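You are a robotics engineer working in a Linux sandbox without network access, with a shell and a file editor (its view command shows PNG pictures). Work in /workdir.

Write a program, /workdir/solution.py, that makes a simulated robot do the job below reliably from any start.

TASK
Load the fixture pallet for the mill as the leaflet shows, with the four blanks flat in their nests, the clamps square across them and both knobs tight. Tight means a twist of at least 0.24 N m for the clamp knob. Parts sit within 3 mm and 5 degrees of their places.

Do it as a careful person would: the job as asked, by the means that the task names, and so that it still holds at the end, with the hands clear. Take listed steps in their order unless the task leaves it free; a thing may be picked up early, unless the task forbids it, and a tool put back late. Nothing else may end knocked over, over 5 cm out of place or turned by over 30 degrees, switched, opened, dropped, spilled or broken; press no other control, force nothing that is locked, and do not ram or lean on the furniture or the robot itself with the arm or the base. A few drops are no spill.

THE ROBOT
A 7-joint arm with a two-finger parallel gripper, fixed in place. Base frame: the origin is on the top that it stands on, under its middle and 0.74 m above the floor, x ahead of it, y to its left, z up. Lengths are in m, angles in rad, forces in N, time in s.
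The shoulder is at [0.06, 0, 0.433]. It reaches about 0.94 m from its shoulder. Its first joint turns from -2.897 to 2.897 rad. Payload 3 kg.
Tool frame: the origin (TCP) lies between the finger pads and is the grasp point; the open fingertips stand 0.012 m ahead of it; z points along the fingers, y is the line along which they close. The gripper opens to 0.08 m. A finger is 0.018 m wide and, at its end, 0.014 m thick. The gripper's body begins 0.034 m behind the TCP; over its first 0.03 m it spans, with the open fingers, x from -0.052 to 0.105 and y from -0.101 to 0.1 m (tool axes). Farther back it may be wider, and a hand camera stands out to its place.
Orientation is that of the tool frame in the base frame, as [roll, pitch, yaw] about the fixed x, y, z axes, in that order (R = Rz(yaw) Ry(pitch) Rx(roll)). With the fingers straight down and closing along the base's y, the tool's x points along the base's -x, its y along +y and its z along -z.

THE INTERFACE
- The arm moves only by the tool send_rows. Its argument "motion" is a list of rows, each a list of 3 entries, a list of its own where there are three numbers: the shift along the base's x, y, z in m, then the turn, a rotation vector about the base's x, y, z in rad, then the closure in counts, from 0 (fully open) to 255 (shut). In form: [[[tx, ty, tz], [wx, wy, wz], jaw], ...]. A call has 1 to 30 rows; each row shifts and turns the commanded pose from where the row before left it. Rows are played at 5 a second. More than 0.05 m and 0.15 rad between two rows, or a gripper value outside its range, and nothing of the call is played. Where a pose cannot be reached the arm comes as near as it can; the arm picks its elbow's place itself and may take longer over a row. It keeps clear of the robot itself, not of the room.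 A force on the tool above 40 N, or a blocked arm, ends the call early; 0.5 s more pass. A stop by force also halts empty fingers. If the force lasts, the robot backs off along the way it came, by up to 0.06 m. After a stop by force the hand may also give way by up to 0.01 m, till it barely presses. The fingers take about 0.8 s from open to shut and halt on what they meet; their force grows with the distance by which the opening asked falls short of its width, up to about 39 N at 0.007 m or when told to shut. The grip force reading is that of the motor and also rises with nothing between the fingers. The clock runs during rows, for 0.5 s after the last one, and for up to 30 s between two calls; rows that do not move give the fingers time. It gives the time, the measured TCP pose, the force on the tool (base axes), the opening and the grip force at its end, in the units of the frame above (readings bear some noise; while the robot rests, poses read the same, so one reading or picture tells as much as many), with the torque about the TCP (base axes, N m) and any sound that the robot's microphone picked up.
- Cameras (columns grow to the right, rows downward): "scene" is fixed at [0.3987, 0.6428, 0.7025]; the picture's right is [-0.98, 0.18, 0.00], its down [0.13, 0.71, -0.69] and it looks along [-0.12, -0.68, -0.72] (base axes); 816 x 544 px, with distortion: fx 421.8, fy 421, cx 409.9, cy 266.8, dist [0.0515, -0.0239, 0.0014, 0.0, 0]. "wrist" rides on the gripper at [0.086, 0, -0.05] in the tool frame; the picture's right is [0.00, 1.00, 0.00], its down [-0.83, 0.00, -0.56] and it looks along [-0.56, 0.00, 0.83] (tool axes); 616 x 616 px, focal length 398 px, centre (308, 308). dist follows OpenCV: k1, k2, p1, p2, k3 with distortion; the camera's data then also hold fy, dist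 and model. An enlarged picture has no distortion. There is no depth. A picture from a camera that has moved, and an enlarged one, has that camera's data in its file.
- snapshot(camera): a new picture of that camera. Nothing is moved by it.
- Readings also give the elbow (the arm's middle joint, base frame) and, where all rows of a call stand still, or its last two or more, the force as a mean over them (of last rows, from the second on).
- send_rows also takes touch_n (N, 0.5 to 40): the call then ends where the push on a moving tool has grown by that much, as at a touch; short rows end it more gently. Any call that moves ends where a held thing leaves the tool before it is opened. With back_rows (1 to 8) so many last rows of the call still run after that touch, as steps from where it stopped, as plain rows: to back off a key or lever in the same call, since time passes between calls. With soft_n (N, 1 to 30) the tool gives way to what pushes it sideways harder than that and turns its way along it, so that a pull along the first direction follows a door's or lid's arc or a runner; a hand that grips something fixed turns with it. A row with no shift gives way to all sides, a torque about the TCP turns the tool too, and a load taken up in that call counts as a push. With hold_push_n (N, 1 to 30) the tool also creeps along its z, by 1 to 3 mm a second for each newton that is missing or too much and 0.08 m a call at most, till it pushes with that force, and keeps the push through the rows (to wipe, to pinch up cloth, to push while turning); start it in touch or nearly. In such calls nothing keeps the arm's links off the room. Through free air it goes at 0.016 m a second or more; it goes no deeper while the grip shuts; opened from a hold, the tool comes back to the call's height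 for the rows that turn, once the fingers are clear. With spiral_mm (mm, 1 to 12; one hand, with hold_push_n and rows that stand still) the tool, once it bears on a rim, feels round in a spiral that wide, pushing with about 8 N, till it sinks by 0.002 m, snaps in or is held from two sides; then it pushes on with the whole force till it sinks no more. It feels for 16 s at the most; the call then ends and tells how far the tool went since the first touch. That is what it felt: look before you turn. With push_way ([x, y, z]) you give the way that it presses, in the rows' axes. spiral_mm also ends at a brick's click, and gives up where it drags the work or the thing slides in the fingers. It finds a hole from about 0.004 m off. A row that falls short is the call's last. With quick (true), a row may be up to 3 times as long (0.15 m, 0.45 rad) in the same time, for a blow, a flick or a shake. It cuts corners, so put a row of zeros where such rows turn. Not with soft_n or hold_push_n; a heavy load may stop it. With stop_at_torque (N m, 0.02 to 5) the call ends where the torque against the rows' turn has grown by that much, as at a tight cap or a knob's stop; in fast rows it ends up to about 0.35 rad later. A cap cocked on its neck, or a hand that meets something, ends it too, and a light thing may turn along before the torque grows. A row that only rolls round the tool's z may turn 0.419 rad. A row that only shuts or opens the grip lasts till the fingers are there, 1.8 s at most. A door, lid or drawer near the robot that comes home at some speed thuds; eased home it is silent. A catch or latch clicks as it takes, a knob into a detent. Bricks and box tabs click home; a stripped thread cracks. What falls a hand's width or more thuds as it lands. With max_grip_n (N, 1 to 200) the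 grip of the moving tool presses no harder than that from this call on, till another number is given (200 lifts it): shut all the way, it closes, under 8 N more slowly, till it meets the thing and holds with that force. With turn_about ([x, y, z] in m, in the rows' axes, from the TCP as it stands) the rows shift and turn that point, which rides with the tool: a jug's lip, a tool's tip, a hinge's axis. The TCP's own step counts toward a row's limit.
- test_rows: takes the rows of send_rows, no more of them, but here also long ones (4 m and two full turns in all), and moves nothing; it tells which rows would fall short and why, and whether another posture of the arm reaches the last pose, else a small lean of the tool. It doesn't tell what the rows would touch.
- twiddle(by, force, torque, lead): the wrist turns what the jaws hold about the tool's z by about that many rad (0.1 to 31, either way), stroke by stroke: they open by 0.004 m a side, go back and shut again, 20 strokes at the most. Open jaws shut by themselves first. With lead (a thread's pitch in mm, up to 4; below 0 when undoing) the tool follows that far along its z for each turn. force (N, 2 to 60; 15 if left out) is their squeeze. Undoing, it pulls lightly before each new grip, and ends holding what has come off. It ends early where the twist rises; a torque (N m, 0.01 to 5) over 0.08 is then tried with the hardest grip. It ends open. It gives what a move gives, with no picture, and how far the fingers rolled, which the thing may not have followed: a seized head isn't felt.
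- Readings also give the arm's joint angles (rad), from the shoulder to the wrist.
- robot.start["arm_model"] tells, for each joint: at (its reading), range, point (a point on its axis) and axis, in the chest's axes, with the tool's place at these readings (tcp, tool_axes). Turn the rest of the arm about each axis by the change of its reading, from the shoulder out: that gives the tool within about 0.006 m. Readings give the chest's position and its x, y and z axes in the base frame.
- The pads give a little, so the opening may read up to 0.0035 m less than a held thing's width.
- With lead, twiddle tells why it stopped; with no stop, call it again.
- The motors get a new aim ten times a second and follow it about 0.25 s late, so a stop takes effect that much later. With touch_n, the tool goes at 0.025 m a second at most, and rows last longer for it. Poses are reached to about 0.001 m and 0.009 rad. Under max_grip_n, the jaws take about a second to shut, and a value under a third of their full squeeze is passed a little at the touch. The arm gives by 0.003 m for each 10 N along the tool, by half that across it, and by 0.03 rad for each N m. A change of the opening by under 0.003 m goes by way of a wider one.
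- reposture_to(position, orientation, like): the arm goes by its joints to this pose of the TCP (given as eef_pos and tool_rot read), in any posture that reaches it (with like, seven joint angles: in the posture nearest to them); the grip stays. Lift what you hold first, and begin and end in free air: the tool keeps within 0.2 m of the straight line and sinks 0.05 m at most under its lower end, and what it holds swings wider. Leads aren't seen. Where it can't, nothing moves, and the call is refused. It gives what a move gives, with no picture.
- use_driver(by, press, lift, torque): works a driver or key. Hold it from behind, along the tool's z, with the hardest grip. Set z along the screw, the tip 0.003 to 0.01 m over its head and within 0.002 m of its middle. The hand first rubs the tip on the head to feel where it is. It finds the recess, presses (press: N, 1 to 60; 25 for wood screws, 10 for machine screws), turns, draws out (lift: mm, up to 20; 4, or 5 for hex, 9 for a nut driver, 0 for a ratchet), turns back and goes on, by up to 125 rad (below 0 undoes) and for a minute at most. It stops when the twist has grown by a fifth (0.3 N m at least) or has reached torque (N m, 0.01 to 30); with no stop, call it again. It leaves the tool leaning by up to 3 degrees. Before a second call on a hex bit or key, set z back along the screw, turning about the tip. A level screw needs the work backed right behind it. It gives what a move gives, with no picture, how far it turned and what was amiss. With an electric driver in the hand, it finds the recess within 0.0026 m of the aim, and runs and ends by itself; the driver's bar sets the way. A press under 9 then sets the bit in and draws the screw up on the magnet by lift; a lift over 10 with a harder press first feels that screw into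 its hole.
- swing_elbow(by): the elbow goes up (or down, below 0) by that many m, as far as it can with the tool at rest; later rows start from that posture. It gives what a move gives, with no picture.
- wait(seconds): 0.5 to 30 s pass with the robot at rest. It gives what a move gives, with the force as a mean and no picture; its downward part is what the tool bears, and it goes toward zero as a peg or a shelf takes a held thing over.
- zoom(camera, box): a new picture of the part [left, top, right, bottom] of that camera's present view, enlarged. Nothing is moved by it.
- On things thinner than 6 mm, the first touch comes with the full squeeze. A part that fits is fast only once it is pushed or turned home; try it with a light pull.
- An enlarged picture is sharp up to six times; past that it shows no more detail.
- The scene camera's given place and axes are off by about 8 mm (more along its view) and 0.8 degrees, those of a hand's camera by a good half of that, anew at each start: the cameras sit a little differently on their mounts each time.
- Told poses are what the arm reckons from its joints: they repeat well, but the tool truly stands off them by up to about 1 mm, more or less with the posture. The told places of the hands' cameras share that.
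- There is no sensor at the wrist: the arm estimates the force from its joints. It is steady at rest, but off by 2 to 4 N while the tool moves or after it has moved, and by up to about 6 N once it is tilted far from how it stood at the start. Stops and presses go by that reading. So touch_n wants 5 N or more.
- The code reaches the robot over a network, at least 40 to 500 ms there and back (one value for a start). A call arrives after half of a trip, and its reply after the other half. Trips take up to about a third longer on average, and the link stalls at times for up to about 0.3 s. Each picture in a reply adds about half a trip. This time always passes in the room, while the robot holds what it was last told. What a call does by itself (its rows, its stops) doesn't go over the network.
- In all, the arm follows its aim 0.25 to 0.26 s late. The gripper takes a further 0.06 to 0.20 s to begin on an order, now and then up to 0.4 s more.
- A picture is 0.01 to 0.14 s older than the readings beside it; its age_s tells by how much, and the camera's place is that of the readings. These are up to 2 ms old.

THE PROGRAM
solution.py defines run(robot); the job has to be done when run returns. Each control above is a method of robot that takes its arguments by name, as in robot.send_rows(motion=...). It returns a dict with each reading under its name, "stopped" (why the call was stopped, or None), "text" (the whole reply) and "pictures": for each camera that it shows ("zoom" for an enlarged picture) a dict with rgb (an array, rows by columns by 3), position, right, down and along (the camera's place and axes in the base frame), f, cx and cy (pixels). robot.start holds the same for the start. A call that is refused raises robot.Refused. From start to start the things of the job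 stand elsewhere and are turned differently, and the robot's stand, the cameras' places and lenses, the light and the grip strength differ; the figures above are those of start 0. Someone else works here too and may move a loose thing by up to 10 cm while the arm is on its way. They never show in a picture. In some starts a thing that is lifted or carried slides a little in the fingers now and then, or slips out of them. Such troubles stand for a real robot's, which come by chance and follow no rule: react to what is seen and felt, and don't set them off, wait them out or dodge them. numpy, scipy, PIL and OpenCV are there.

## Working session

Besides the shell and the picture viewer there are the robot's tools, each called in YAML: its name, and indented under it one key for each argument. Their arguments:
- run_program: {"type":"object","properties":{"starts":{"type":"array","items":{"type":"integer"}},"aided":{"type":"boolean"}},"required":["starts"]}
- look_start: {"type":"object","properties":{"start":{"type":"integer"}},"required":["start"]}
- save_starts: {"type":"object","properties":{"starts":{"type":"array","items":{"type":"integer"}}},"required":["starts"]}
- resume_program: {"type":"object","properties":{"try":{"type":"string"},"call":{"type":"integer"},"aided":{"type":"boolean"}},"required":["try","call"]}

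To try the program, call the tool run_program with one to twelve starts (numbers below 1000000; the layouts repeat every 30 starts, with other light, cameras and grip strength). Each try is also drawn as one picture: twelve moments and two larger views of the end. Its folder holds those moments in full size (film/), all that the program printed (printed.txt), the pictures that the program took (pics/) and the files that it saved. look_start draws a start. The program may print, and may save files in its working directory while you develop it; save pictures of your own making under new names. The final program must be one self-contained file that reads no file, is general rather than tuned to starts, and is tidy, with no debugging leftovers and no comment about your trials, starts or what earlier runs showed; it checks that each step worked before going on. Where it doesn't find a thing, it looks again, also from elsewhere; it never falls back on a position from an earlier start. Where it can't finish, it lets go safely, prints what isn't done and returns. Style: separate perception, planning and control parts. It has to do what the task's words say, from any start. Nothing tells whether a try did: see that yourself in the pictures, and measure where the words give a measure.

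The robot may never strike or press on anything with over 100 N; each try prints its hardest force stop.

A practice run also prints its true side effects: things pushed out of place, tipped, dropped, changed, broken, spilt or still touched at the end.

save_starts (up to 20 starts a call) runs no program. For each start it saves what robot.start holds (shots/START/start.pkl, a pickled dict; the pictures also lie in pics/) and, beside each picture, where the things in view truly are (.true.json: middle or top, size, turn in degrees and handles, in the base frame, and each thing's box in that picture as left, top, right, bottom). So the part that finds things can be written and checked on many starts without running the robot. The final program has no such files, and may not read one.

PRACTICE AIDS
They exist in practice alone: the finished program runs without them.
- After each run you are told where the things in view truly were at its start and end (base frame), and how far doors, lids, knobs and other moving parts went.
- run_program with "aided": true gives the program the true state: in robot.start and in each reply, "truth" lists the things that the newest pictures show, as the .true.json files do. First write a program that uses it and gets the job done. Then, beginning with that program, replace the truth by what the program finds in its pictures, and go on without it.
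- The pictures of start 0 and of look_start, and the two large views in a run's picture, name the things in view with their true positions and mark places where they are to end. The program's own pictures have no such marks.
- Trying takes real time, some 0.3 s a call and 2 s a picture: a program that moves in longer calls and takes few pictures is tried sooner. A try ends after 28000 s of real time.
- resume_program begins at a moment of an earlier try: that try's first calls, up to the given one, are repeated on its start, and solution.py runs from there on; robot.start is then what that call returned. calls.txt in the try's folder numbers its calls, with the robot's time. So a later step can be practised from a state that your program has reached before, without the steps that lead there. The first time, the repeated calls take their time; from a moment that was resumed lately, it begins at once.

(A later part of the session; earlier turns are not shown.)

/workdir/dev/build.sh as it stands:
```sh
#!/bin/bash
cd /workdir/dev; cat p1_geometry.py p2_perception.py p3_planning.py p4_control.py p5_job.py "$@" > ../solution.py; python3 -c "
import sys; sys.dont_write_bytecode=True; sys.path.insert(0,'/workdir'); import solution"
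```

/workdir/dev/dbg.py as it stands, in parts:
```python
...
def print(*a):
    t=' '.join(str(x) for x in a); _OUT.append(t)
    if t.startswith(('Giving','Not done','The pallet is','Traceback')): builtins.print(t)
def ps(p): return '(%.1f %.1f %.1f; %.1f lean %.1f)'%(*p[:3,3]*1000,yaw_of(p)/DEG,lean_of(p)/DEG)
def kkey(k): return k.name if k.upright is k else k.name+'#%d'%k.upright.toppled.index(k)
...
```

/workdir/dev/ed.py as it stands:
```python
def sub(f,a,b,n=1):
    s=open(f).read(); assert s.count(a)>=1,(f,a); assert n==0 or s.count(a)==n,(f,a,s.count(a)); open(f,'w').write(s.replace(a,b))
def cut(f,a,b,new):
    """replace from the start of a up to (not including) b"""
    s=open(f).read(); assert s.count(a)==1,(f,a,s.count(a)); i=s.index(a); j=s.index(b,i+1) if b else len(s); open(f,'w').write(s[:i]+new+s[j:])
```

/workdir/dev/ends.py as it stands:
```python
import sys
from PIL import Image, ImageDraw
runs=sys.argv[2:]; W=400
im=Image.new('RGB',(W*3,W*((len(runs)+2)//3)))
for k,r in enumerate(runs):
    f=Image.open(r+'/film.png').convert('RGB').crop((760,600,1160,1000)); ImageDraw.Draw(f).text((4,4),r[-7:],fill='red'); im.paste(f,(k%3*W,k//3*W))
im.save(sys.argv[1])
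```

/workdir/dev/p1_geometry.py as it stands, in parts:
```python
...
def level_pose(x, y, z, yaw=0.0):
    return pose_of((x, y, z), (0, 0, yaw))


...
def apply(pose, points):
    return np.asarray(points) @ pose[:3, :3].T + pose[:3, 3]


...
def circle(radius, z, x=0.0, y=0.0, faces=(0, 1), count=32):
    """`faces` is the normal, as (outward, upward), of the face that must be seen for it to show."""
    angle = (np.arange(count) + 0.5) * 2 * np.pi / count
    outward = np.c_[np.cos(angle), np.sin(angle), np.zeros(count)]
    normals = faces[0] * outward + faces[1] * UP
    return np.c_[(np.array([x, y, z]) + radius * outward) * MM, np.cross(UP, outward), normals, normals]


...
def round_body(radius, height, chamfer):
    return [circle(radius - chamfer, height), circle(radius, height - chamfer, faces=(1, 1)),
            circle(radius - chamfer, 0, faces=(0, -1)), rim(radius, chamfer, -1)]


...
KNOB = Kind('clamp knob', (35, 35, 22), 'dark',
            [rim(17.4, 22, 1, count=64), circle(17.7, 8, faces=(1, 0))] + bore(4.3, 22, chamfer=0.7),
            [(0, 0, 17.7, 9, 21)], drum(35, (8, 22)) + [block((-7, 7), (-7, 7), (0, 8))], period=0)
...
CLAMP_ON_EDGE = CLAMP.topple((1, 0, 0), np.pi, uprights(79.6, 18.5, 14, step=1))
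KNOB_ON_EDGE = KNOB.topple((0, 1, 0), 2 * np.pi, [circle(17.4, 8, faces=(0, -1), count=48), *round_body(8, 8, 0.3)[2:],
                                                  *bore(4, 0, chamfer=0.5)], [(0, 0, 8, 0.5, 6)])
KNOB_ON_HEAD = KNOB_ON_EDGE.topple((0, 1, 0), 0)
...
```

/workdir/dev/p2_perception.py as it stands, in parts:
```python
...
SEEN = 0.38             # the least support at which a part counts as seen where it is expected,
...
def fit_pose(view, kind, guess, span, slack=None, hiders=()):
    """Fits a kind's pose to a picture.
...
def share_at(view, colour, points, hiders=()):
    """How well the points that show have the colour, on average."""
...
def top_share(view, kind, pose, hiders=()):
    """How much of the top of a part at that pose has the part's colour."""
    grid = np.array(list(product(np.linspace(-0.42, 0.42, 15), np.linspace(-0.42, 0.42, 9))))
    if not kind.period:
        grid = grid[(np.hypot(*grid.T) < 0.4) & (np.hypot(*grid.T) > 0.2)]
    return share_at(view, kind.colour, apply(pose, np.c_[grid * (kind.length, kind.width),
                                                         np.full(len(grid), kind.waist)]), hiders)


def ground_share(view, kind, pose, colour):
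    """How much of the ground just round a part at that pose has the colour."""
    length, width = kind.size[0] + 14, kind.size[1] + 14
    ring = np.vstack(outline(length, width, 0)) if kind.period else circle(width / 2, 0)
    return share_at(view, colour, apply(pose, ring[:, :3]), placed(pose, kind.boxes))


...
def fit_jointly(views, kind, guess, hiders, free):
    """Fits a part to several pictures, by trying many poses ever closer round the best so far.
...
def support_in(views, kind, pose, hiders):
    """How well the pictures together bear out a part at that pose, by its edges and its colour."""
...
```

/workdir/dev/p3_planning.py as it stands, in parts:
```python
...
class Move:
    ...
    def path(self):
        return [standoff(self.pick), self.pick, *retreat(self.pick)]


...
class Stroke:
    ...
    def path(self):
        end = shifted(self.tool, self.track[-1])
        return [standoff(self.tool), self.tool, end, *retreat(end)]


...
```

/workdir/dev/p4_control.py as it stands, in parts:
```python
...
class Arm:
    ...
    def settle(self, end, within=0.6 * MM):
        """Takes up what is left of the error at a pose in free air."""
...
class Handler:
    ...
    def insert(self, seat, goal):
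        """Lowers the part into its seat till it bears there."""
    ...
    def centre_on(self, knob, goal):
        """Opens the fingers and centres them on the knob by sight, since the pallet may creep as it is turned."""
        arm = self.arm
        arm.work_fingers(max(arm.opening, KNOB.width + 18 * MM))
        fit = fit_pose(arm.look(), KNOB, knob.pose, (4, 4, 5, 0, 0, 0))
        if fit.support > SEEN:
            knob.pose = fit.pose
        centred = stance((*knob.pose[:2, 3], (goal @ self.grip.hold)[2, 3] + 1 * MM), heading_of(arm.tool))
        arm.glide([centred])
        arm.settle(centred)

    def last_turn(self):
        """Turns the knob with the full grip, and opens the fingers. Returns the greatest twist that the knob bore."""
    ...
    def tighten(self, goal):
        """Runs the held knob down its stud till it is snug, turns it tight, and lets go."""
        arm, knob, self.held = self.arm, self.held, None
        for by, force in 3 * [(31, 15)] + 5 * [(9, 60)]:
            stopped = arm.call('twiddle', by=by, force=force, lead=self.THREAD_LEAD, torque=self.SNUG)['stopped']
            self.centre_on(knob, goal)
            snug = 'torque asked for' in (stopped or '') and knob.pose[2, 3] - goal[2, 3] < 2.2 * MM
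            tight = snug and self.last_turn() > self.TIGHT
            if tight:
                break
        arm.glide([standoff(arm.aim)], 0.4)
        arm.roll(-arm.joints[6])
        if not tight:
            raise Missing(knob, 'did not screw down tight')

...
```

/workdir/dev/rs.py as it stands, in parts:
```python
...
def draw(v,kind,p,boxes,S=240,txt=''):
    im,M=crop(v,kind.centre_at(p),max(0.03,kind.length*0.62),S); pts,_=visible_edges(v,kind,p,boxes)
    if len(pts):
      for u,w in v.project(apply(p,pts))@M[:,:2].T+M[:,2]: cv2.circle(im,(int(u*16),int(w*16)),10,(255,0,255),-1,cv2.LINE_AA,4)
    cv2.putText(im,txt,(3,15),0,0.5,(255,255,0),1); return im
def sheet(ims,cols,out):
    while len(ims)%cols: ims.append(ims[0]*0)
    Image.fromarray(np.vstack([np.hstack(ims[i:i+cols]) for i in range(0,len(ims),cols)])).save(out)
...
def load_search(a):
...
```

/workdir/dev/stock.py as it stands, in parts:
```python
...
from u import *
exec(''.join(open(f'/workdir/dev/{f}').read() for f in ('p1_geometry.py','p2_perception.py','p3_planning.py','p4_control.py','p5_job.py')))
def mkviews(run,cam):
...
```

View /workdir/runs/051_start63/film.png

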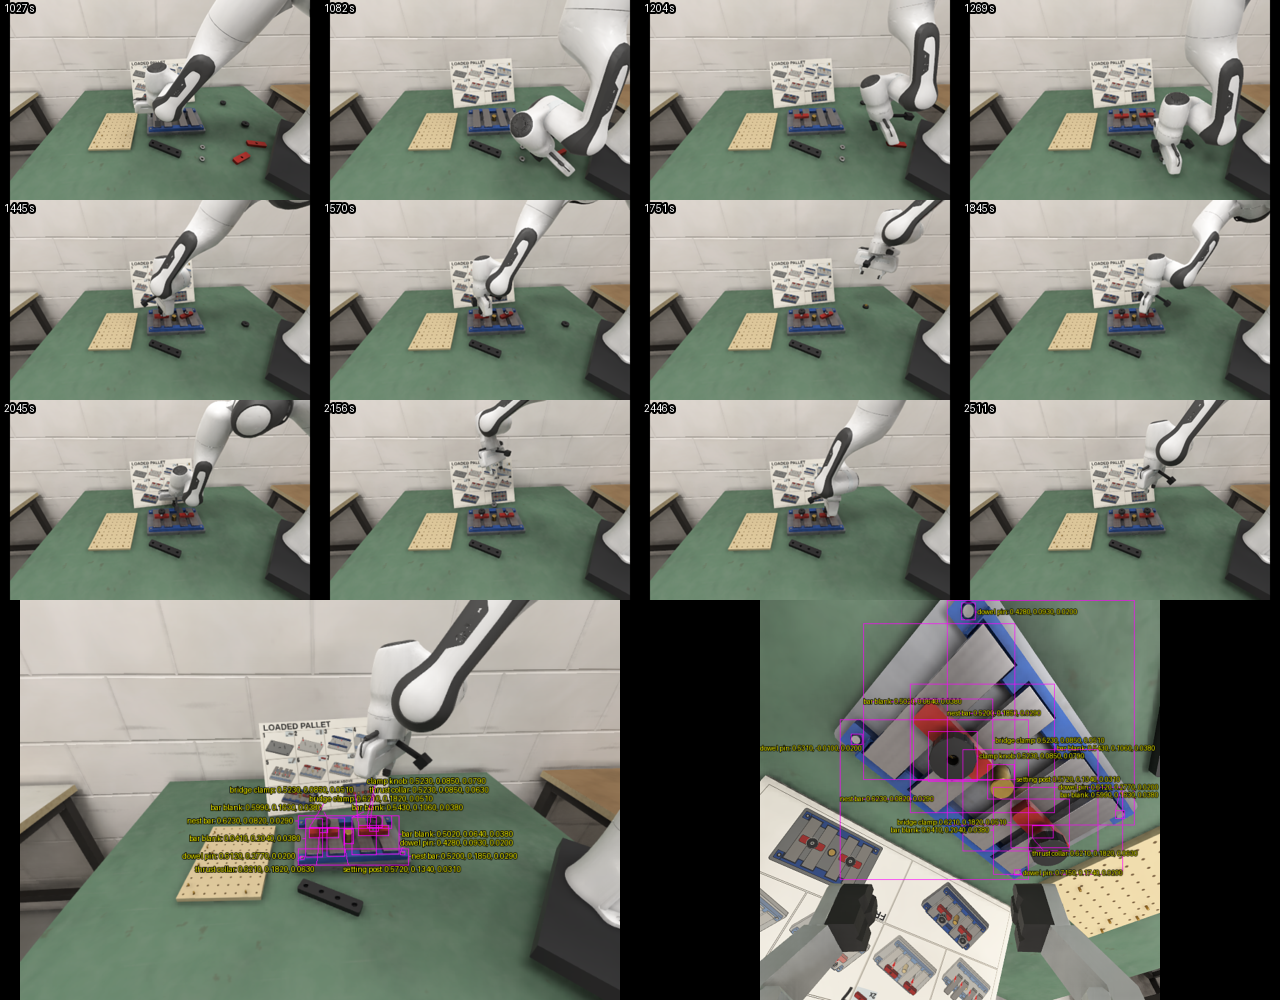

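```bash
cd /workdir/dev; awk '/FIND 3 /{p=1} /FIND 4 /{p=0} p' ../runs/051_start63/dbg.txt | cut -c1-260; cat > /tmp/e4.py <<'E'
import sys; sys.path.insert(0,'/workdir/dev')
from rs import *
ims=[]
for a in ('051_start63:2','051_start63:3'):
    s=load_search(a)
    for K in (KNOB,KNOB_ON_HEAD):
      p=level_pose(0.407,-0.2085,s['level'],0)
      p=fit_jointly(s['V'],K,p,[],free=False)
      print(a,kkey(K),ps(p),support_in(s['V'],K,p,s['boxes']))
      for v in s['V']:
        f=fit_pose(v,K,p,(0.6,0.6,0,0,0,0),hiders=s['boxes'])
        print('   ',f.support,f.samples,top_share(v,K,p,s['boxes']))
        ims.append(draw(v,K,p,s['boxes'],S=240,txt='%.2f'%f.support))
sheet(ims,6,'/tmp/e1.png')
E
python3 /tmp/e4.py
```

```text
  FIND 3 v3 at (407,-209) r15 12s: knob(407,-208,11 l0)0.55
stock #50 rack(496,306) tray(767,377) knob(407,-208)
    fit #54 pallet d [ 0.03 -0.04  0.  ] [-0.   -0.    0.02] s0.93 n391
  pick (523.1 85.6 43.7; 69.9 lean 0.0) hold [ 0.  0. 14.] bridge clamp turn 59 tilt 0 open 34 cost 1.3 RELAY
    fit #57 bridge clamp d [-0.98  0.54 -0.  ] [ 0.    0.   -0.07] s0.94 n55
  pick (406.9 -208.5 -0.3; -32.6 lean 0.0) hold [ 0.  0. 19.] clamp knob turn -2 tilt 0 open 45 cost 0.1 put turn 5
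    fit #59 clamp knob d [-5.56  0.47 -0.  ] [0. 0. 0.] s0.40 n156
    fit #60 clamp knob d [-3.02  0.7  -0.  ] [0. 0. 0.] s0.41 n129
    held w34.7 load [ 2.61  1.11 19.02] q [-1.43  0.82  0.6   2.41 -1.54  0.43  1.12]
    fit #61 clamp knob d [ 0.59 -0.05  3.7 ] [0.04 2.21 0.  ] s0.44 n127
    fit #61 pallet d [-0.33 -0.1  -0.  ] [-0.  0. -0.] s0.95 n152
      [319] t1844 send_rows {'touch_n': 7} [525.6  84.1  94.2] F [1.3, -1.5, 1.0] M [0.29, 0.23, 0.16] w34.3 ['stopped in row 7: touch']
      [320] t1867 twiddle {'by': 31, 'force': 15, 'lead': 1.25, 'torque': 0.4} [525.5  84.9  90.5] F [0.0, -0.5, 1.6] M [0.11, -0.05, 0.24] w0.0 ['fingers rolled: 0.873', 'strokes: 1', 'stopped: the grip shut on nothing']
    fit #62 clamp knob d [ 4.07  5.23 -2.4 ] [-0.  0. -0.] s0.09 n146
      [324] t1875 twiddle {'by': 31, 'force': 15, 'lead': 1.25, 'torque': 0.4} [524.1  84.4  88.5] F [1.0, -1.4, 1.4] M [0.38, 0.17, 0.31] w0.0 ['fingers rolled: 0.0', 'strokes: 0', 'stopped: the jaws are shut, and hold nothing']
    fit #63 clamp knob d [ 4.37  0.7  -2.46] [-0.  0.  0.] s0.08 n144
      [328] t1884 twiddle {'by': 31, 'force': 15, 'lead': 1.25, 'torque': 0.4} [523.8  84.5  88.3] F [-0.4, -1.0, 1.2] M [0.14, -0.08, 0.03] w0.0 ['fingers rolled: 0.0', 'strokes: 0', 'stopped: the jaws are shut, and hold nothing']
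    fit #64 clamp knob d [ 4.17  0.98 -3.17] [ 0. -0. -0.] s0.09 n145
      [332] t1919 twiddle {'by': 9, 'force': 60, 'lead': 1.25, 'torque': 0.4} [523.3  84.7  86.3] F [0.7, -1.6, 1.4] M [0.18, -0.04, 0.04] w14.0 ['fingers rolled: 9.006', 'strokes: 4']
    fit #65 clamp knob d [-2.6  -4.48 -4.25] [ 0. -0. -0.] s0.28 n144
      [336] t1926 twiddle {'by': 9, 'force': 60, 'lead': 1.25, 'torque': 0.4} [523.1  84.7  88.5] F [1.7, -0.4, 0.2] M [0.12, 0.15, 0.26] w0.0 ['fingers rolled: 0.0', 'strokes: 0', 'stopped: the jaws are shut, and hold nothing']
    fit #66 clamp knob d [-3.46 -3.95 -2.31] [-0.  0. -0.] s0.30 n144
      [340] t1932 twiddle {'by': 9, 'force': 60, 'lead': 1.25, 'torque': 0.4} [523.8  85.3  88.4] F [1.3, -1.4, 0.9] M [0.16, -0.01, 0.17] w0.0 ['fingers rolled: 0.0', 'strokes: 0', 'stopped: the jaws are shut, and hold nothing']
    fit #67 clamp knob d [-2.1  -4.14 -2.89] [ 0. -0. -0.] s0.28 n144
      [346] t1940 twiddle {'by': 9, 'force': 60, 'lead': 1.25, 'torque': 0.4} [524.4  85.   89.1] F [0.9, -0.8, 0.8] M [0.38, -0.06, 0.09] w0.0 ['stopped: the force on the tool passed its limit at 40 N (the readings are from after the stop); the commanded pose
    fit #68 clamp knob d [-0.14 -5.54 -3.46] [ 0.  0. -0.] s0.33 n144
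      [351] t1947 twiddle {'by': 9, 'force': 60, 'lead': 1.25, 'torque': 0.4} [523.9  85.1  88.3] F [2.5, -0.4, 1.5] M [0.08, 0.23, 0.21] w0.0 ['stopped: the force on the tool passed its limit at 40 N (the readings are from after the stop); the commanded pose 
    fit #69 clamp knob d [-0.4  -5.92 -3.83] [-0. -0.  0.] s0.27 n145
Setback: the clamp knob did not screw down tight.
051_start63:2 clamp knob (407.4 -208.4 -0.3; 0.0) 0.5937525644522683
    0.984610100565358 128 0.62007093
    0.665275729181434 157 0.4372814
    0.685717758196522 157 0.49884778
051_start63:2 clamp knob#1 (407.4 -209.3 -0.3; 0.0) 0.6968486113926978
    0.7988063189355116 176 0.60827047
    0.9185182675084078 236 0.50228024
    0.9193404455097033 236 0.46625334
051_start63:3 clamp knob (406.9 -208.9 -0.3; 0.0) 0.5213296915131131
    0.8450251731856303 128 0.66825545
    0.5446169809619056 155 0.5217383
    0.5614608095649961 156 0.4913301
051_start63:3 clamp knob#1 (407.1 -209.1 -0.3; 0.0) 0.5311522554147845
    0.6745502264428321 176 0.67107177
    0.6063402917117007 232 0.5143801
    0.590584057475136 233 0.5014238
```

View /tmp/e1.png

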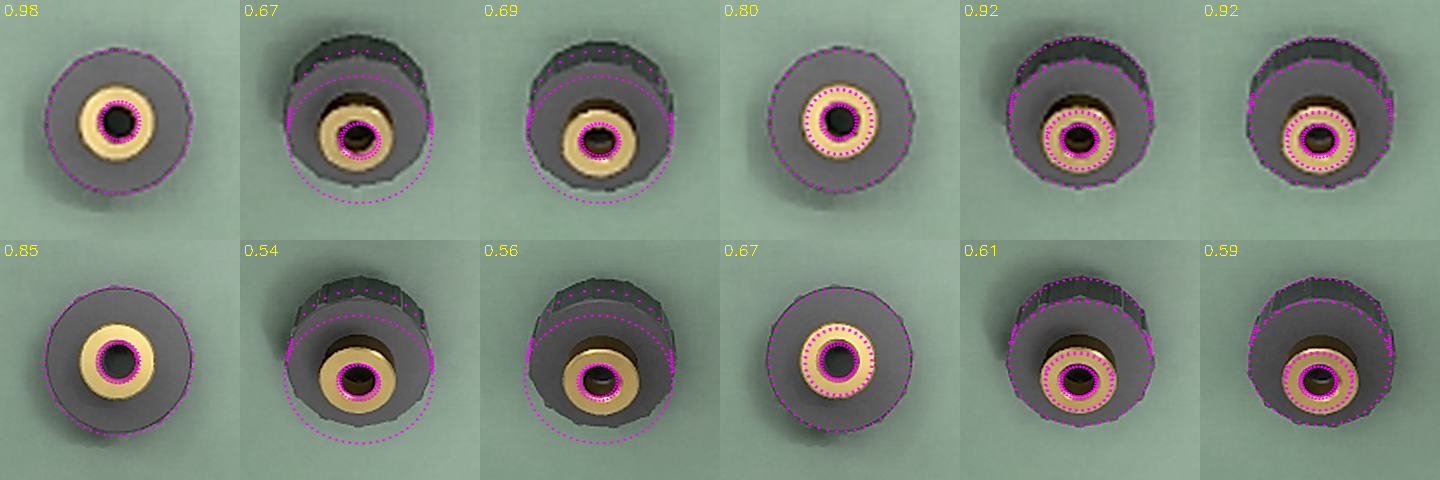

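```bash
cd /workdir/dev; python3 stock.py ../runs/042_start46 ../runs/041_start43 ../runs/046_start63 2>&1 | grep -i "knob" > /tmp/k_before.txt; python3 - <<'E'
from ed import *
sub('p1_geometry.py','*round_body(8, 8, 0.3)[2:],','*round_body(9, 8, 0.3)[2:],')
sub('p1_geometry.py','[(0, 0, 8, 0.5, 6)])','[(0, 0, 9, 0.5, 6)])')
cut('p2_perception.py','''    return share_at(view, kind.colour, apply(pose, np.c_[grid''','''

def ground_share''','''    top = apply(pose, np.c_[grid * (kind.length, kind.width), np.full(len(grid), kind.waist)])
    share = share_at(view, kind.colour, top, hiders)
    if kind in (KNOB, KNOB_ON_HEAD):        # the brass boss tells which way up it is
        brass = share_at(view, 'yellow', apply(pose, circle(7.5, kind.size[2])[:, :3]), hiders)
        return share * (1 - brass) if kind is KNOB else min(2 * share, brass)
    return share
''')
sub('p4_control.py','''        """Opens the fingers and centres them on the knob by sight, since the pallet may creep as it is turned."""''','''        """Opens the fingers and centres them on the knob, which may have crept. Returns whether it was seen."""''')
sub('p4_control.py','''        arm.settle(centred)
''','''        arm.settle(centred)
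        return fit.support > SEEN
''')
sub('p4_control.py','''        arm, knob, self.held = self.arm, self.held, None
        for by''','''        arm, knob, self.held, tight = self.arm, self.held, None, False
        for by''')
sub('p4_control.py','''            self.centre_on(knob, goal)
''','''            empty = arm.opening < KNOB.width / 2
            if not self.centre_on(knob, goal) and empty:
                break
''')
E
python3 /tmp/e4.py; python3 rs.py /tmp/e2.png 051_start63:{2,3,5,9} 050_start63:{4,5}; python3 stock.py ../runs/042_start46 ../runs/041_start43 ../runs/046_start63 2>&1 | grep -i "knob" > /tmp/k_after.txt; cat /tmp/k_before.txt /tmp/k_after.txt
```

```text
051_start63:2 clamp knob (407.4 -208.4 -0.3; 0.0) 0.1443810258495872
    0.984610100565358 128 0.0
    0.665275729181434 157 0.0
    0.685717758196522 157 0.0
051_start63:2 clamp knob#1 (407.4 -209.3 -0.3; 0.0) 0.9348272840690837
    0.9241726299819327 176 1.0
    0.9695845288435764 236 0.97521853
    0.9426886556431945 236 0.9325067
051_start63:3 clamp knob (406.9 -208.9 -0.3; 0.0) 0.11949846355327497
    0.8450251731856303 128 0.0
    0.5446169809619056 155 0.0
    0.5614608095649961 156 0.0
051_start63:3 clamp knob#1 (407.1 -209.1 -0.3; 0.0) 0.8446963402318417
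    0.8698479956935451 176 1.0
    0.8814455170818001 232 1.0
    0.8292211321539262 233 0.9942985
051_start63:2 19s knob#1(407,-209,11 l0)0.93
051_start63:3 2s knob#1(407,-209,11 l0)0.84
051_start63:5 11s knob(663,-1,13 l39)0.64
051_start63:9 10s knob(665,4,13 l41)0.65
050_start63:4 20s knob#0(278,-339,17 l0)0.69 knob(231,-468,11 l0)0.18 knob(256,-492,11 l0)0.16
050_start63:5 11s knob#0(279,-339,17 l0)0.68
  clamp knob mat (343,-111)96,100,100 (407,-192)96,100,100 (511,267)49,100,77 | (407,-193)87,100,100 (342,-112)99,100,100 (509,259)56,86,98 | (408,-193)95,100,100 (343,-112)96,100,98 | (408,-193)94,100,100 (343,-111)98,100,100 | (407,-193)96,100,99 (342,-112)98,100,100
  clamp knob mat (433,-191)98,100,100 (314,-136)98,100,100 | (433,-191)89,94,100 (313,-135)80,84,100 | (434,-189)95,100,100 (315,-134)97,100,100 | (434,-191)97,100,100 (315,-136)97,100,100 | (433,-191)95,100,100 (314,-135)61,64,100
  clamp knob mat (269,-101)99,100,100 (435,-231)95,100,100 | (268,-100)98,100,100 (434,-231)97,100,100 | (434,-231)96,100,100 (268,-102)96,98,100 | (434,-232)97,100,100 | (268,-101)92,100,98 (434,-231)96,100,98
  clamp knob mat (343,-111)96,100,100 (407,-192)96,100,100 (511,267)49,100,77 | (407,-193)87,100,100 (342,-112)99,100,100 (509,259)56,86,98 | (408,-193)95,100,100 (343,-112)96,100,98 | (408,-193)94,100,100 (343,-111)98,100,100 | (407,-193)96,100,99 (342,-112)98,100,100
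  clamp knob mat (433,-191)98,100,100 (314,-136)98,100,100 | (433,-191)89,94,100 (313,-135)80,84,100 | (434,-189)95,100,100 (315,-134)97,100,100 | (434,-191)97,100,100 (315,-136)97,100,100 | (433,-191)95,100,100 (314,-135)61,64,100
  clamp knob mat (269,-101)99,100,100 (435,-231)95,100,100 | (268,-100)98,100,100 (434,-231)97,100,100 | (434,-231)96,100,100 (268,-102)96,98,100 | (434,-232)97,100,100 | (268,-101)92,100,98 (434,-231)96,100,98
```

```bash
cd /workdir/dev; mkdir -p v8; cp p[1-5]*.py v8/; ./build.sh; cd ..; awk 'length>120{print FILENAME": "FNR}' solution.py; python3 -m pyflakes solution.py 2>&1 | head; grep -n -i "open(\|pickle\|truth\|debug\|TODO\|start [0-9]\|trial\b" solution.py; python3 - <<'E'
import ast,re
s=open('/workdir/solution.py').read(); t=ast.parse(s)
names=[n.name for n in ast.walk(t) if isinstance(n,(ast.FunctionDef,ast.ClassDef))]+[x.id for n in t.body if isinstance(n,ast.Assign) for g in n.targets for x in ast.walk(g) if isinstance(x,ast.Name)]
print([n for n in set(names) if len(re.findall(r'\b'+n+r'\b',s))<2])
E
md5sum solution.py; wc -l solution.py
```

```text
python3.13: No module named pyflakes
897:    def misses(trial):
898:        mount, pose = NOMINAL_MOUNT @ pose_of(trial[:3], trial[3:6]), start @ pose_of(trial[6:9], trial[9:])
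904:        change = least_squares(lambda trial: np.r_[misses(trial), trial / prior], change, x_scale=prior,
['COLLAR_ON_EDGE', '__post_init__', 'BAR_ON_BACK', 'CLAMP_ON_EDGE', 'BAR_ON_TOP', 'BLANK_ON_EDGE']
6cacf5dca6753a0c69ef4632eeb7dd8b  solution.py
2187 solution.py
```

```bash
cd /workdir/dev; sed -i 's/\btrial\b/moved/g' p2_perception.py; cp p[1-5]*.py v8/; ./build.sh; cd ..; sed -n 890,910p solution.py; md5sum solution.py
```

```text
def calibrate(camera, views, pallet):
    """Finds the camera's true mount and the pallet's pose together. Returns the pose and the misfit in pixels."""
    prior = np.array([6 * MM, 6 * MM, 10 * MM] + [0.6 * DEG] * 3 + [0.1, 0.1, 3 * MM, 0.05 * DEG, 0.05 * DEG, 1.0])
    start = pallet
    change = np.zeros(12)

    def misses(moved):
        mount, pose = NOMINAL_MOUNT @ pose_of(moved[:3], moved[3:6]), start @ pose_of(moved[6:9], moved[9:])
        return np.concatenate([((view.project(apply(pose, points), view.tool @ mount) - found) * normals).sum(axis=1)
                               * np.sqrt(weights) for view, (points, normals, found, weights) in zip(views, matches)])

    for _ in range(2):
        matches = [match_edges(view, PALLET, fit_pallet(view, pallet).pose, (), 1.5) for view in views]
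        change = least_squares(lambda moved: np.r_[misses(moved), moved / prior], change, x_scale=prior,
                               loss='soft_l1', f_scale=0.5).x
        camera.mount = NOMINAL_MOUNT @ pose_of(change[:3], change[3:6])
        pallet = start @ pose_of(change[6:9], change[9:])
    return level_pose(*pallet[:3, 3], yaw_of(pallet)), np.sqrt(np.mean(misses(change) ** 2))


7ab3d45465ffd79004a1bae4c5c5ec29  solution.py
```

run_program:
  starts: [116,101,104,107,110]

```text
start 116: the program ran to its end; ended at 1194 s after 435 calls; force stops 0; side effects: none; picture: runs/052_start116/film.png
truly, at the start (base frame, m): nest bar middle [0.424, -0.015, 0.009], turned -50.0 degrees; nest bar middle [0.37, -0.039, 0.009], turned 136.0 degrees; bar blank middle [0.664, 0.42, 0.018], turned -133.0 degrees; bar blank middle [0.711, 0.377, 0.018], turned -133.0 degrees; bar blank middle [0.757, 0.333, 0.018], turned -133.0 degrees; bar blank middle [0.804, 0.29, 0.018], turned -133.0 degrees; dowel pin middle [0.474, 0.309, 0.019], turned -142.0 degrees; dowel pin middle [0.442, 0.285, 0.019], turned -142.0 degrees; dowel pin middle [0.411, 0.26, 0.019], turned -142.0 degrees; dowel pin middle [0.379, 0.235, 0.019], turned -142.0 degrees; setting post middle [0.467, 0.208, 0.019], turned -131.0 degrees; bridge clamp middle [0.22, -0.049, 0.007], turned -111.0 degrees; thrust collar middle [0.417, 0.176, 0.005], turned -122.0 degrees; bridge clamp middle [0.274, -0.089, 0.007], turned -121.0 degrees; thrust collar middle [0.382, 0.126, 0.005], turned -106.0 degrees; clamp knob middle [0.34, -0.107, 0.011], turned -147.0 degrees
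truly, at the end (base frame, m): nest bar middle [0.52, 0.186, 0.029], turned 45.0 degrees; nest bar middle [0.624, 0.083, 0.029], turned -135.0 degrees; bar blank middle [0.503, 0.065, 0.038], turned 135.0 degrees; bar blank middle [0.544, 0.106, 0.038], turned 135.0 degrees; bar blank middle [0.601, 0.163, 0.038], turned 135.0 degrees; bar blank middle [0.642, 0.203, 0.038], turned 135.0 degrees; dowel pin middle [0.716, 0.175, 0.02], turned 167.0 degrees; dowel pin middle [0.532, -0.009, 0.02], turned 150.0 degrees; dowel pin middle [0.429, 0.094, 0.02], turned -169.0 degrees; setting post middle [0.573, 0.135, 0.031], turned -101.0 degrees; bridge clamp middle [0.524, 0.086, 0.051], turned -135.0 degrees; thrust collar middle [0.524, 0.086, 0.063], turned -108.0 degrees; bridge clamp middle [0.622, 0.183, 0.051], turned -135.0 degrees; thrust collar middle [0.622, 0.183, 0.063], turned -92.0 degrees; clamp knob middle [0.523, 0.086, 0.079], turned -77.0 degrees; clamp knob middle [0.621, 0.183, 0.079], turned -37.0 degrees
The pallet is loaded and both knobs are tight.

start 101: the program ran to its end; ended at 1113 s after 431 calls; force stops 0; side effects: none; picture: runs/052_start101/film.png
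truly, at the start (base frame, m): nest bar middle [0.426, -0.014, 0.009], turned -44.0 degrees; nest bar middle [0.373, -0.05, 0.009], turned 133.0 degrees; bar blank middle [0.686, 0.442, 0.018], turned -140.0 degrees; bar blank middle [0.727, 0.393, 0.018], turned -140.0 degrees; bar blank middle [0.768, 0.344, 0.018], turned -140.0 degrees; bar blank middle [0.809, 0.295, 0.018], turned -140.0 degrees; dowel pin middle [0.567, 0.351, 0.019], turned -138.0 degrees; dowel pin middle [0.538, 0.324, 0.019], turned -138.0 degrees; dowel pin middle [0.508, 0.297, 0.019], turned -138.0 degrees; dowel pin middle [0.479, 0.27, 0.019], turned -138.0 degrees; setting post middle [0.429, 0.225, 0.019], turned -142.0 degrees; bridge clamp middle [0.242, 0.088, 0.007], turned -141.0 degrees; thrust collar middle [0.379, 0.243, 0.005], turned -168.0 degrees; bridge clamp middle [0.278, -0.073, 0.007], turned -115.0 degrees; thrust collar middle [0.333, 0.172, 0.005], turned -167.0 degrees; clamp knob middle [0.317, -0.132, 0.011], turned -119.0 degrees
truly, at the end (base frame, m): nest bar middle [0.52, 0.186, 0.029], turned 45.0 degrees; nest bar middle [0.623, 0.083, 0.029], turned -135.0 degrees; bar blank middle [0.502, 0.065, 0.038], turned 135.0 degrees; bar blank middle [0.544, 0.106, 0.038], turned 135.0 degrees; bar blank middle [0.6, 0.163, 0.038], turned 135.0 degrees; bar blank middle [0.641, 0.204, 0.038], turned 135.0 degrees; dowel pin middle [0.53, -0.009, 0.02], turned 168.0 degrees; dowel pin middle [0.715, 0.174, 0.02], turned -146.0 degrees; dowel pin middle [0.428, 0.094, 0.02], turned -146.0 degrees; setting post middle [0.571, 0.135, 0.031], turned -157.0 degrees; bridge clamp middle [0.522, 0.086, 0.051], turned -135.0 degrees; thrust collar middle [0.523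, 0.086, 0.063], turned 162.0 degrees; bridge clamp middle [0.621, 0.183, 0.051], turned -135.0 degrees; thrust collar middle [0.621, 0.184, 0.063], turned 178.0 degrees; clamp knob middle [0.522, 0.086, 0.079], turned -39.0 degrees; clamp knob middle [0.621, 0.183, 0.079], turned -37.0 degrees
The pallet is loaded and both knobs are tight.

start 104: the program ran to its end; ended at 1181 s after 430 calls; force stops 0; side effects: none; picture: runs/052_start104/film.png
truly, at the start (base frame, m): nest bar middle [0.398, -0.001, 0.009], turned -47.0 degrees; nest bar middle [0.381, -0.057, 0.009], turned 132.0 degrees; bar blank middle [0.739, 0.439, 0.018], turned -147.0 degrees; bar blank middle [0.774, 0.385, 0.018], turned -147.0 degrees; bar blank middle [0.809, 0.332, 0.018], turned -147.0 degrees; bar blank middle [0.843, 0.278, 0.018], turned -147.0 degrees; dowel pin middle [0.518, 0.354, 0.019], turned -137.0 degrees; dowel pin middle [0.489, 0.327, 0.019], turned -137.0 degrees; dowel pin middle [0.46, 0.3, 0.019], turned -137.0 degrees; dowel pin middle [0.43, 0.273, 0.019], turned -137.0 degrees; setting post middle [0.51, 0.272, 0.019], turned -106.0 degrees; bridge clamp middle [0.189, -0.021, 0.007], turned -172.0 degrees; thrust collar middle [0.366, 0.211, 0.005], turned -149.0 degrees; bridge clamp middle [0.278, -0.096, 0.007], turned -135.0 degrees; thrust collar middle [0.448, 0.184, 0.005], turned -138.0 degrees; clamp knob middle [0.341, -0.112, 0.011], turned -114.0 degrees
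truly, at the end (base frame, m): nest bar middle [0.52, 0.186, 0.029], turned 45.0 degrees; nest bar middle [0.624, 0.083, 0.029], turned -135.0 degrees; bar blank middle [0.502, 0.065, 0.038], turned 135.0 degrees; bar blank middle [0.543, 0.107, 0.038], turned 135.0 degrees; bar blank middle [0.6, 0.162, 0.038], turned 135.0 degrees; bar blank middle [0.641, 0.204, 0.038], turned 135.0 degrees; dowel pin middle [0.613, 0.277, 0.02], turned -147.0 degrees; dowel pin middle [0.429, 0.094, 0.02], turned -167.0 degrees; dowel pin middle [0.716, 0.175, 0.02], turned -169.0 degrees; dowel pin middle [0.531, -0.009, 0.02], turned 166.0 degrees; setting post middle [0.573, 0.134, 0.031], turned -121.0 degrees; bridge clamp middle [0.524, 0.086, 0.051], turned -135.0 degrees; thrust collar middle [0.622, 0.183, 0.063], turned -166.0 degrees; bridge clamp middle [0.622, 0.183, 0.051], turned -136.0 degrees; thrust collar middle [0.524, 0.086, 0.063], turned -93.0 degrees; clamp knob middle [0.523, 0.086, 0.079], turned -51.0 degrees
The pallet is loaded and both knobs are tight.

start 107: the program ran to its end; ended at 1191 s after 467 calls; force stops 0; side effects: none; picture: runs/052_start107/film.png
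truly, at the start (base frame, m): nest bar middle [0.422, -0.027, 0.009], turned -45.0 degrees; nest bar middle [0.389, -0.059, 0.009], turned 135.0 degrees; bar blank middle [0.704, 0.383, 0.018], turned -129.0 degrees; bar blank middle [0.753, 0.342, 0.018], turned -129.0 degrees; bar blank middle [0.802, 0.302, 0.018], turned -129.0 degrees; bar blank middle [0.852, 0.262, 0.018], turned -129.0 degrees; dowel pin middle [0.538, 0.363, 0.019], turned -134.0 degrees; dowel pin middle [0.51, 0.334, 0.019], turned -134.0 degrees; dowel pin middle [0.482, 0.305, 0.019], turned -134.0 degrees; dowel pin middle [0.454, 0.277, 0.019], turned -134.0 degrees; setting post middle [0.48, 0.23, 0.019], turned -169.0 degrees; bridge clamp middle [0.202, -0.064, 0.007], turned -140.0 degrees; thrust collar middle [0.378, 0.209, 0.005], turned -137.0 degrees; bridge clamp middle [0.252, 0.045, 0.007], turned -135.0 degrees; thrust collar middle [0.419, 0.236, 0.005], turned -132.0 degrees; clamp knob middle [0.324, -0.118, 0.011], turned -123.0 degrees
truly, at the end (base frame, m): nest bar middle [0.521, 0.186, 0.029], turned 45.0 degrees; nest bar middle [0.624, 0.083, 0.029], turned -135.0 degrees; bar blank middle [0.504, 0.065, 0.038], turned 135.0 degrees; bar blank middle [0.545, 0.106, 0.038], turned 135.0 degrees; bar blank middle [0.6, 0.163, 0.038], turned 135.0 degrees; bar blank middle [0.641, 0.204, 0.038], turned 135.0 degrees; dowel pin middle [0.532, -0.009, 0.02], turned 169.0 degrees; dowel pin middle [0.716, 0.175, 0.02], turned -146.0 degrees; dowel pin middle [0.429, 0.093, 0.02], turned -149.0 degrees; dowel pin middle [0.613, 0.277, 0.02], turned -137.0 degrees; setting post middle [0.572, 0.134, 0.031], turned 176.0 degrees; bridge clamp middle [0.622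, 0.184, 0.051], turned -135.0 degrees; thrust collar middle [0.622, 0.183, 0.063], turned -126.0 degrees; bridge clamp middle [0.524, 0.086, 0.051], turned -135.0 degrees; thrust collar middle [0.524, 0.085, 0.063], turned -146.0 degrees; clamp knob middle [0.524, 0.085, 0.079], turned -63.0 degrees
Setback: the bridge clamp is not in the fingers.
The pallet is loaded and both knobs are tight.

start 110: the program ran to its end; ended at 1173 s after 484 calls; force stops 0; side effects: none; picture: runs/052_start110/film.png
truly, at the start (base frame, m): nest bar middle [0.404, 0.016, 0.009], turned -42.0 degrees; nest bar middle [0.4, -0.057, 0.009], turned 133.0 degrees; bar blank middle [0.625, 0.463, 0.018], turned -128.0 degrees; bar blank middle [0.676, 0.424, 0.018], turned -128.0 degrees; bar blank middle [0.726, 0.385, 0.018], turned -128.0 degrees; bar blank middle [0.776, 0.346, 0.018], turned -128.0 degrees; dowel pin middle [0.476, 0.326, 0.019], turned -129.0 degrees; dowel pin middle [0.45, 0.295, 0.019], turned -129.0 degrees; dowel pin middle [0.425, 0.264, 0.019], turned -129.0 degrees; dowel pin middle [0.4, 0.233, 0.019], turned -129.0 degrees; setting post middle [0.445, 0.2, 0.019], turned -142.0 degrees; bridge clamp middle [0.193, 0.09, 0.007], turned -167.0 degrees; thrust collar middle [0.361, 0.187, 0.005], turned -154.0 degrees; bridge clamp middle [0.233, -0.025, 0.007], turned -145.0 degrees; thrust collar middle [0.414, 0.16, 0.005], turned -121.0 degrees; clamp knob middle [0.323, -0.128, 0.011], turned -100.0 degrees
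truly, at the end (base frame, m): nest bar middle [0.52, 0.185, 0.029], turned 45.0 degrees; nest bar middle [0.624, 0.082, 0.029], turned -135.0 degrees; bar blank middle [0.502, 0.065, 0.038], turned 135.0 degrees; bar blank middle [0.544, 0.105, 0.038], turned 135.0 degrees; bar blank middle [0.6, 0.162, 0.038], turned 135.0 degrees; bar blank middle [0.641, 0.203, 0.038], turned 135.0 degrees; dowel pin middle [0.532, -0.009, 0.02], turned 169.0 degrees; dowel pin middle [0.429, 0.094, 0.02], turned -146.0 degrees; dowel pin middle [0.613, 0.277, 0.02], turned -124.0 degrees; dowel pin middle [0.716, 0.174, 0.02], turned -149.0 degrees; setting post middle [0.572, 0.134, 0.031], turned -156.0 degrees; bridge clamp middle [0.524, 0.086, 0.051], turned -135.0 degrees; thrust collar middle [0.622, 0.183, 0.063], turned -155.0 degrees; bridge clamp middle [0.622, 0.183, 0.051], turned -135.0 degrees; thrust collar middle [0.523, 0.085, 0.063], turned -108.0 degrees; clamp knob middle [0.523, 0.085, 0.079], turned -30.0 degrees
Setback: the bridge clamp could not be reached by the fingers.
The pallet is loaded and both knobs are tight.
```

```bash
cd /workdir; python3 dev/ends.py /tmp/e.png runs/052_*
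```

```text
(no output)
```

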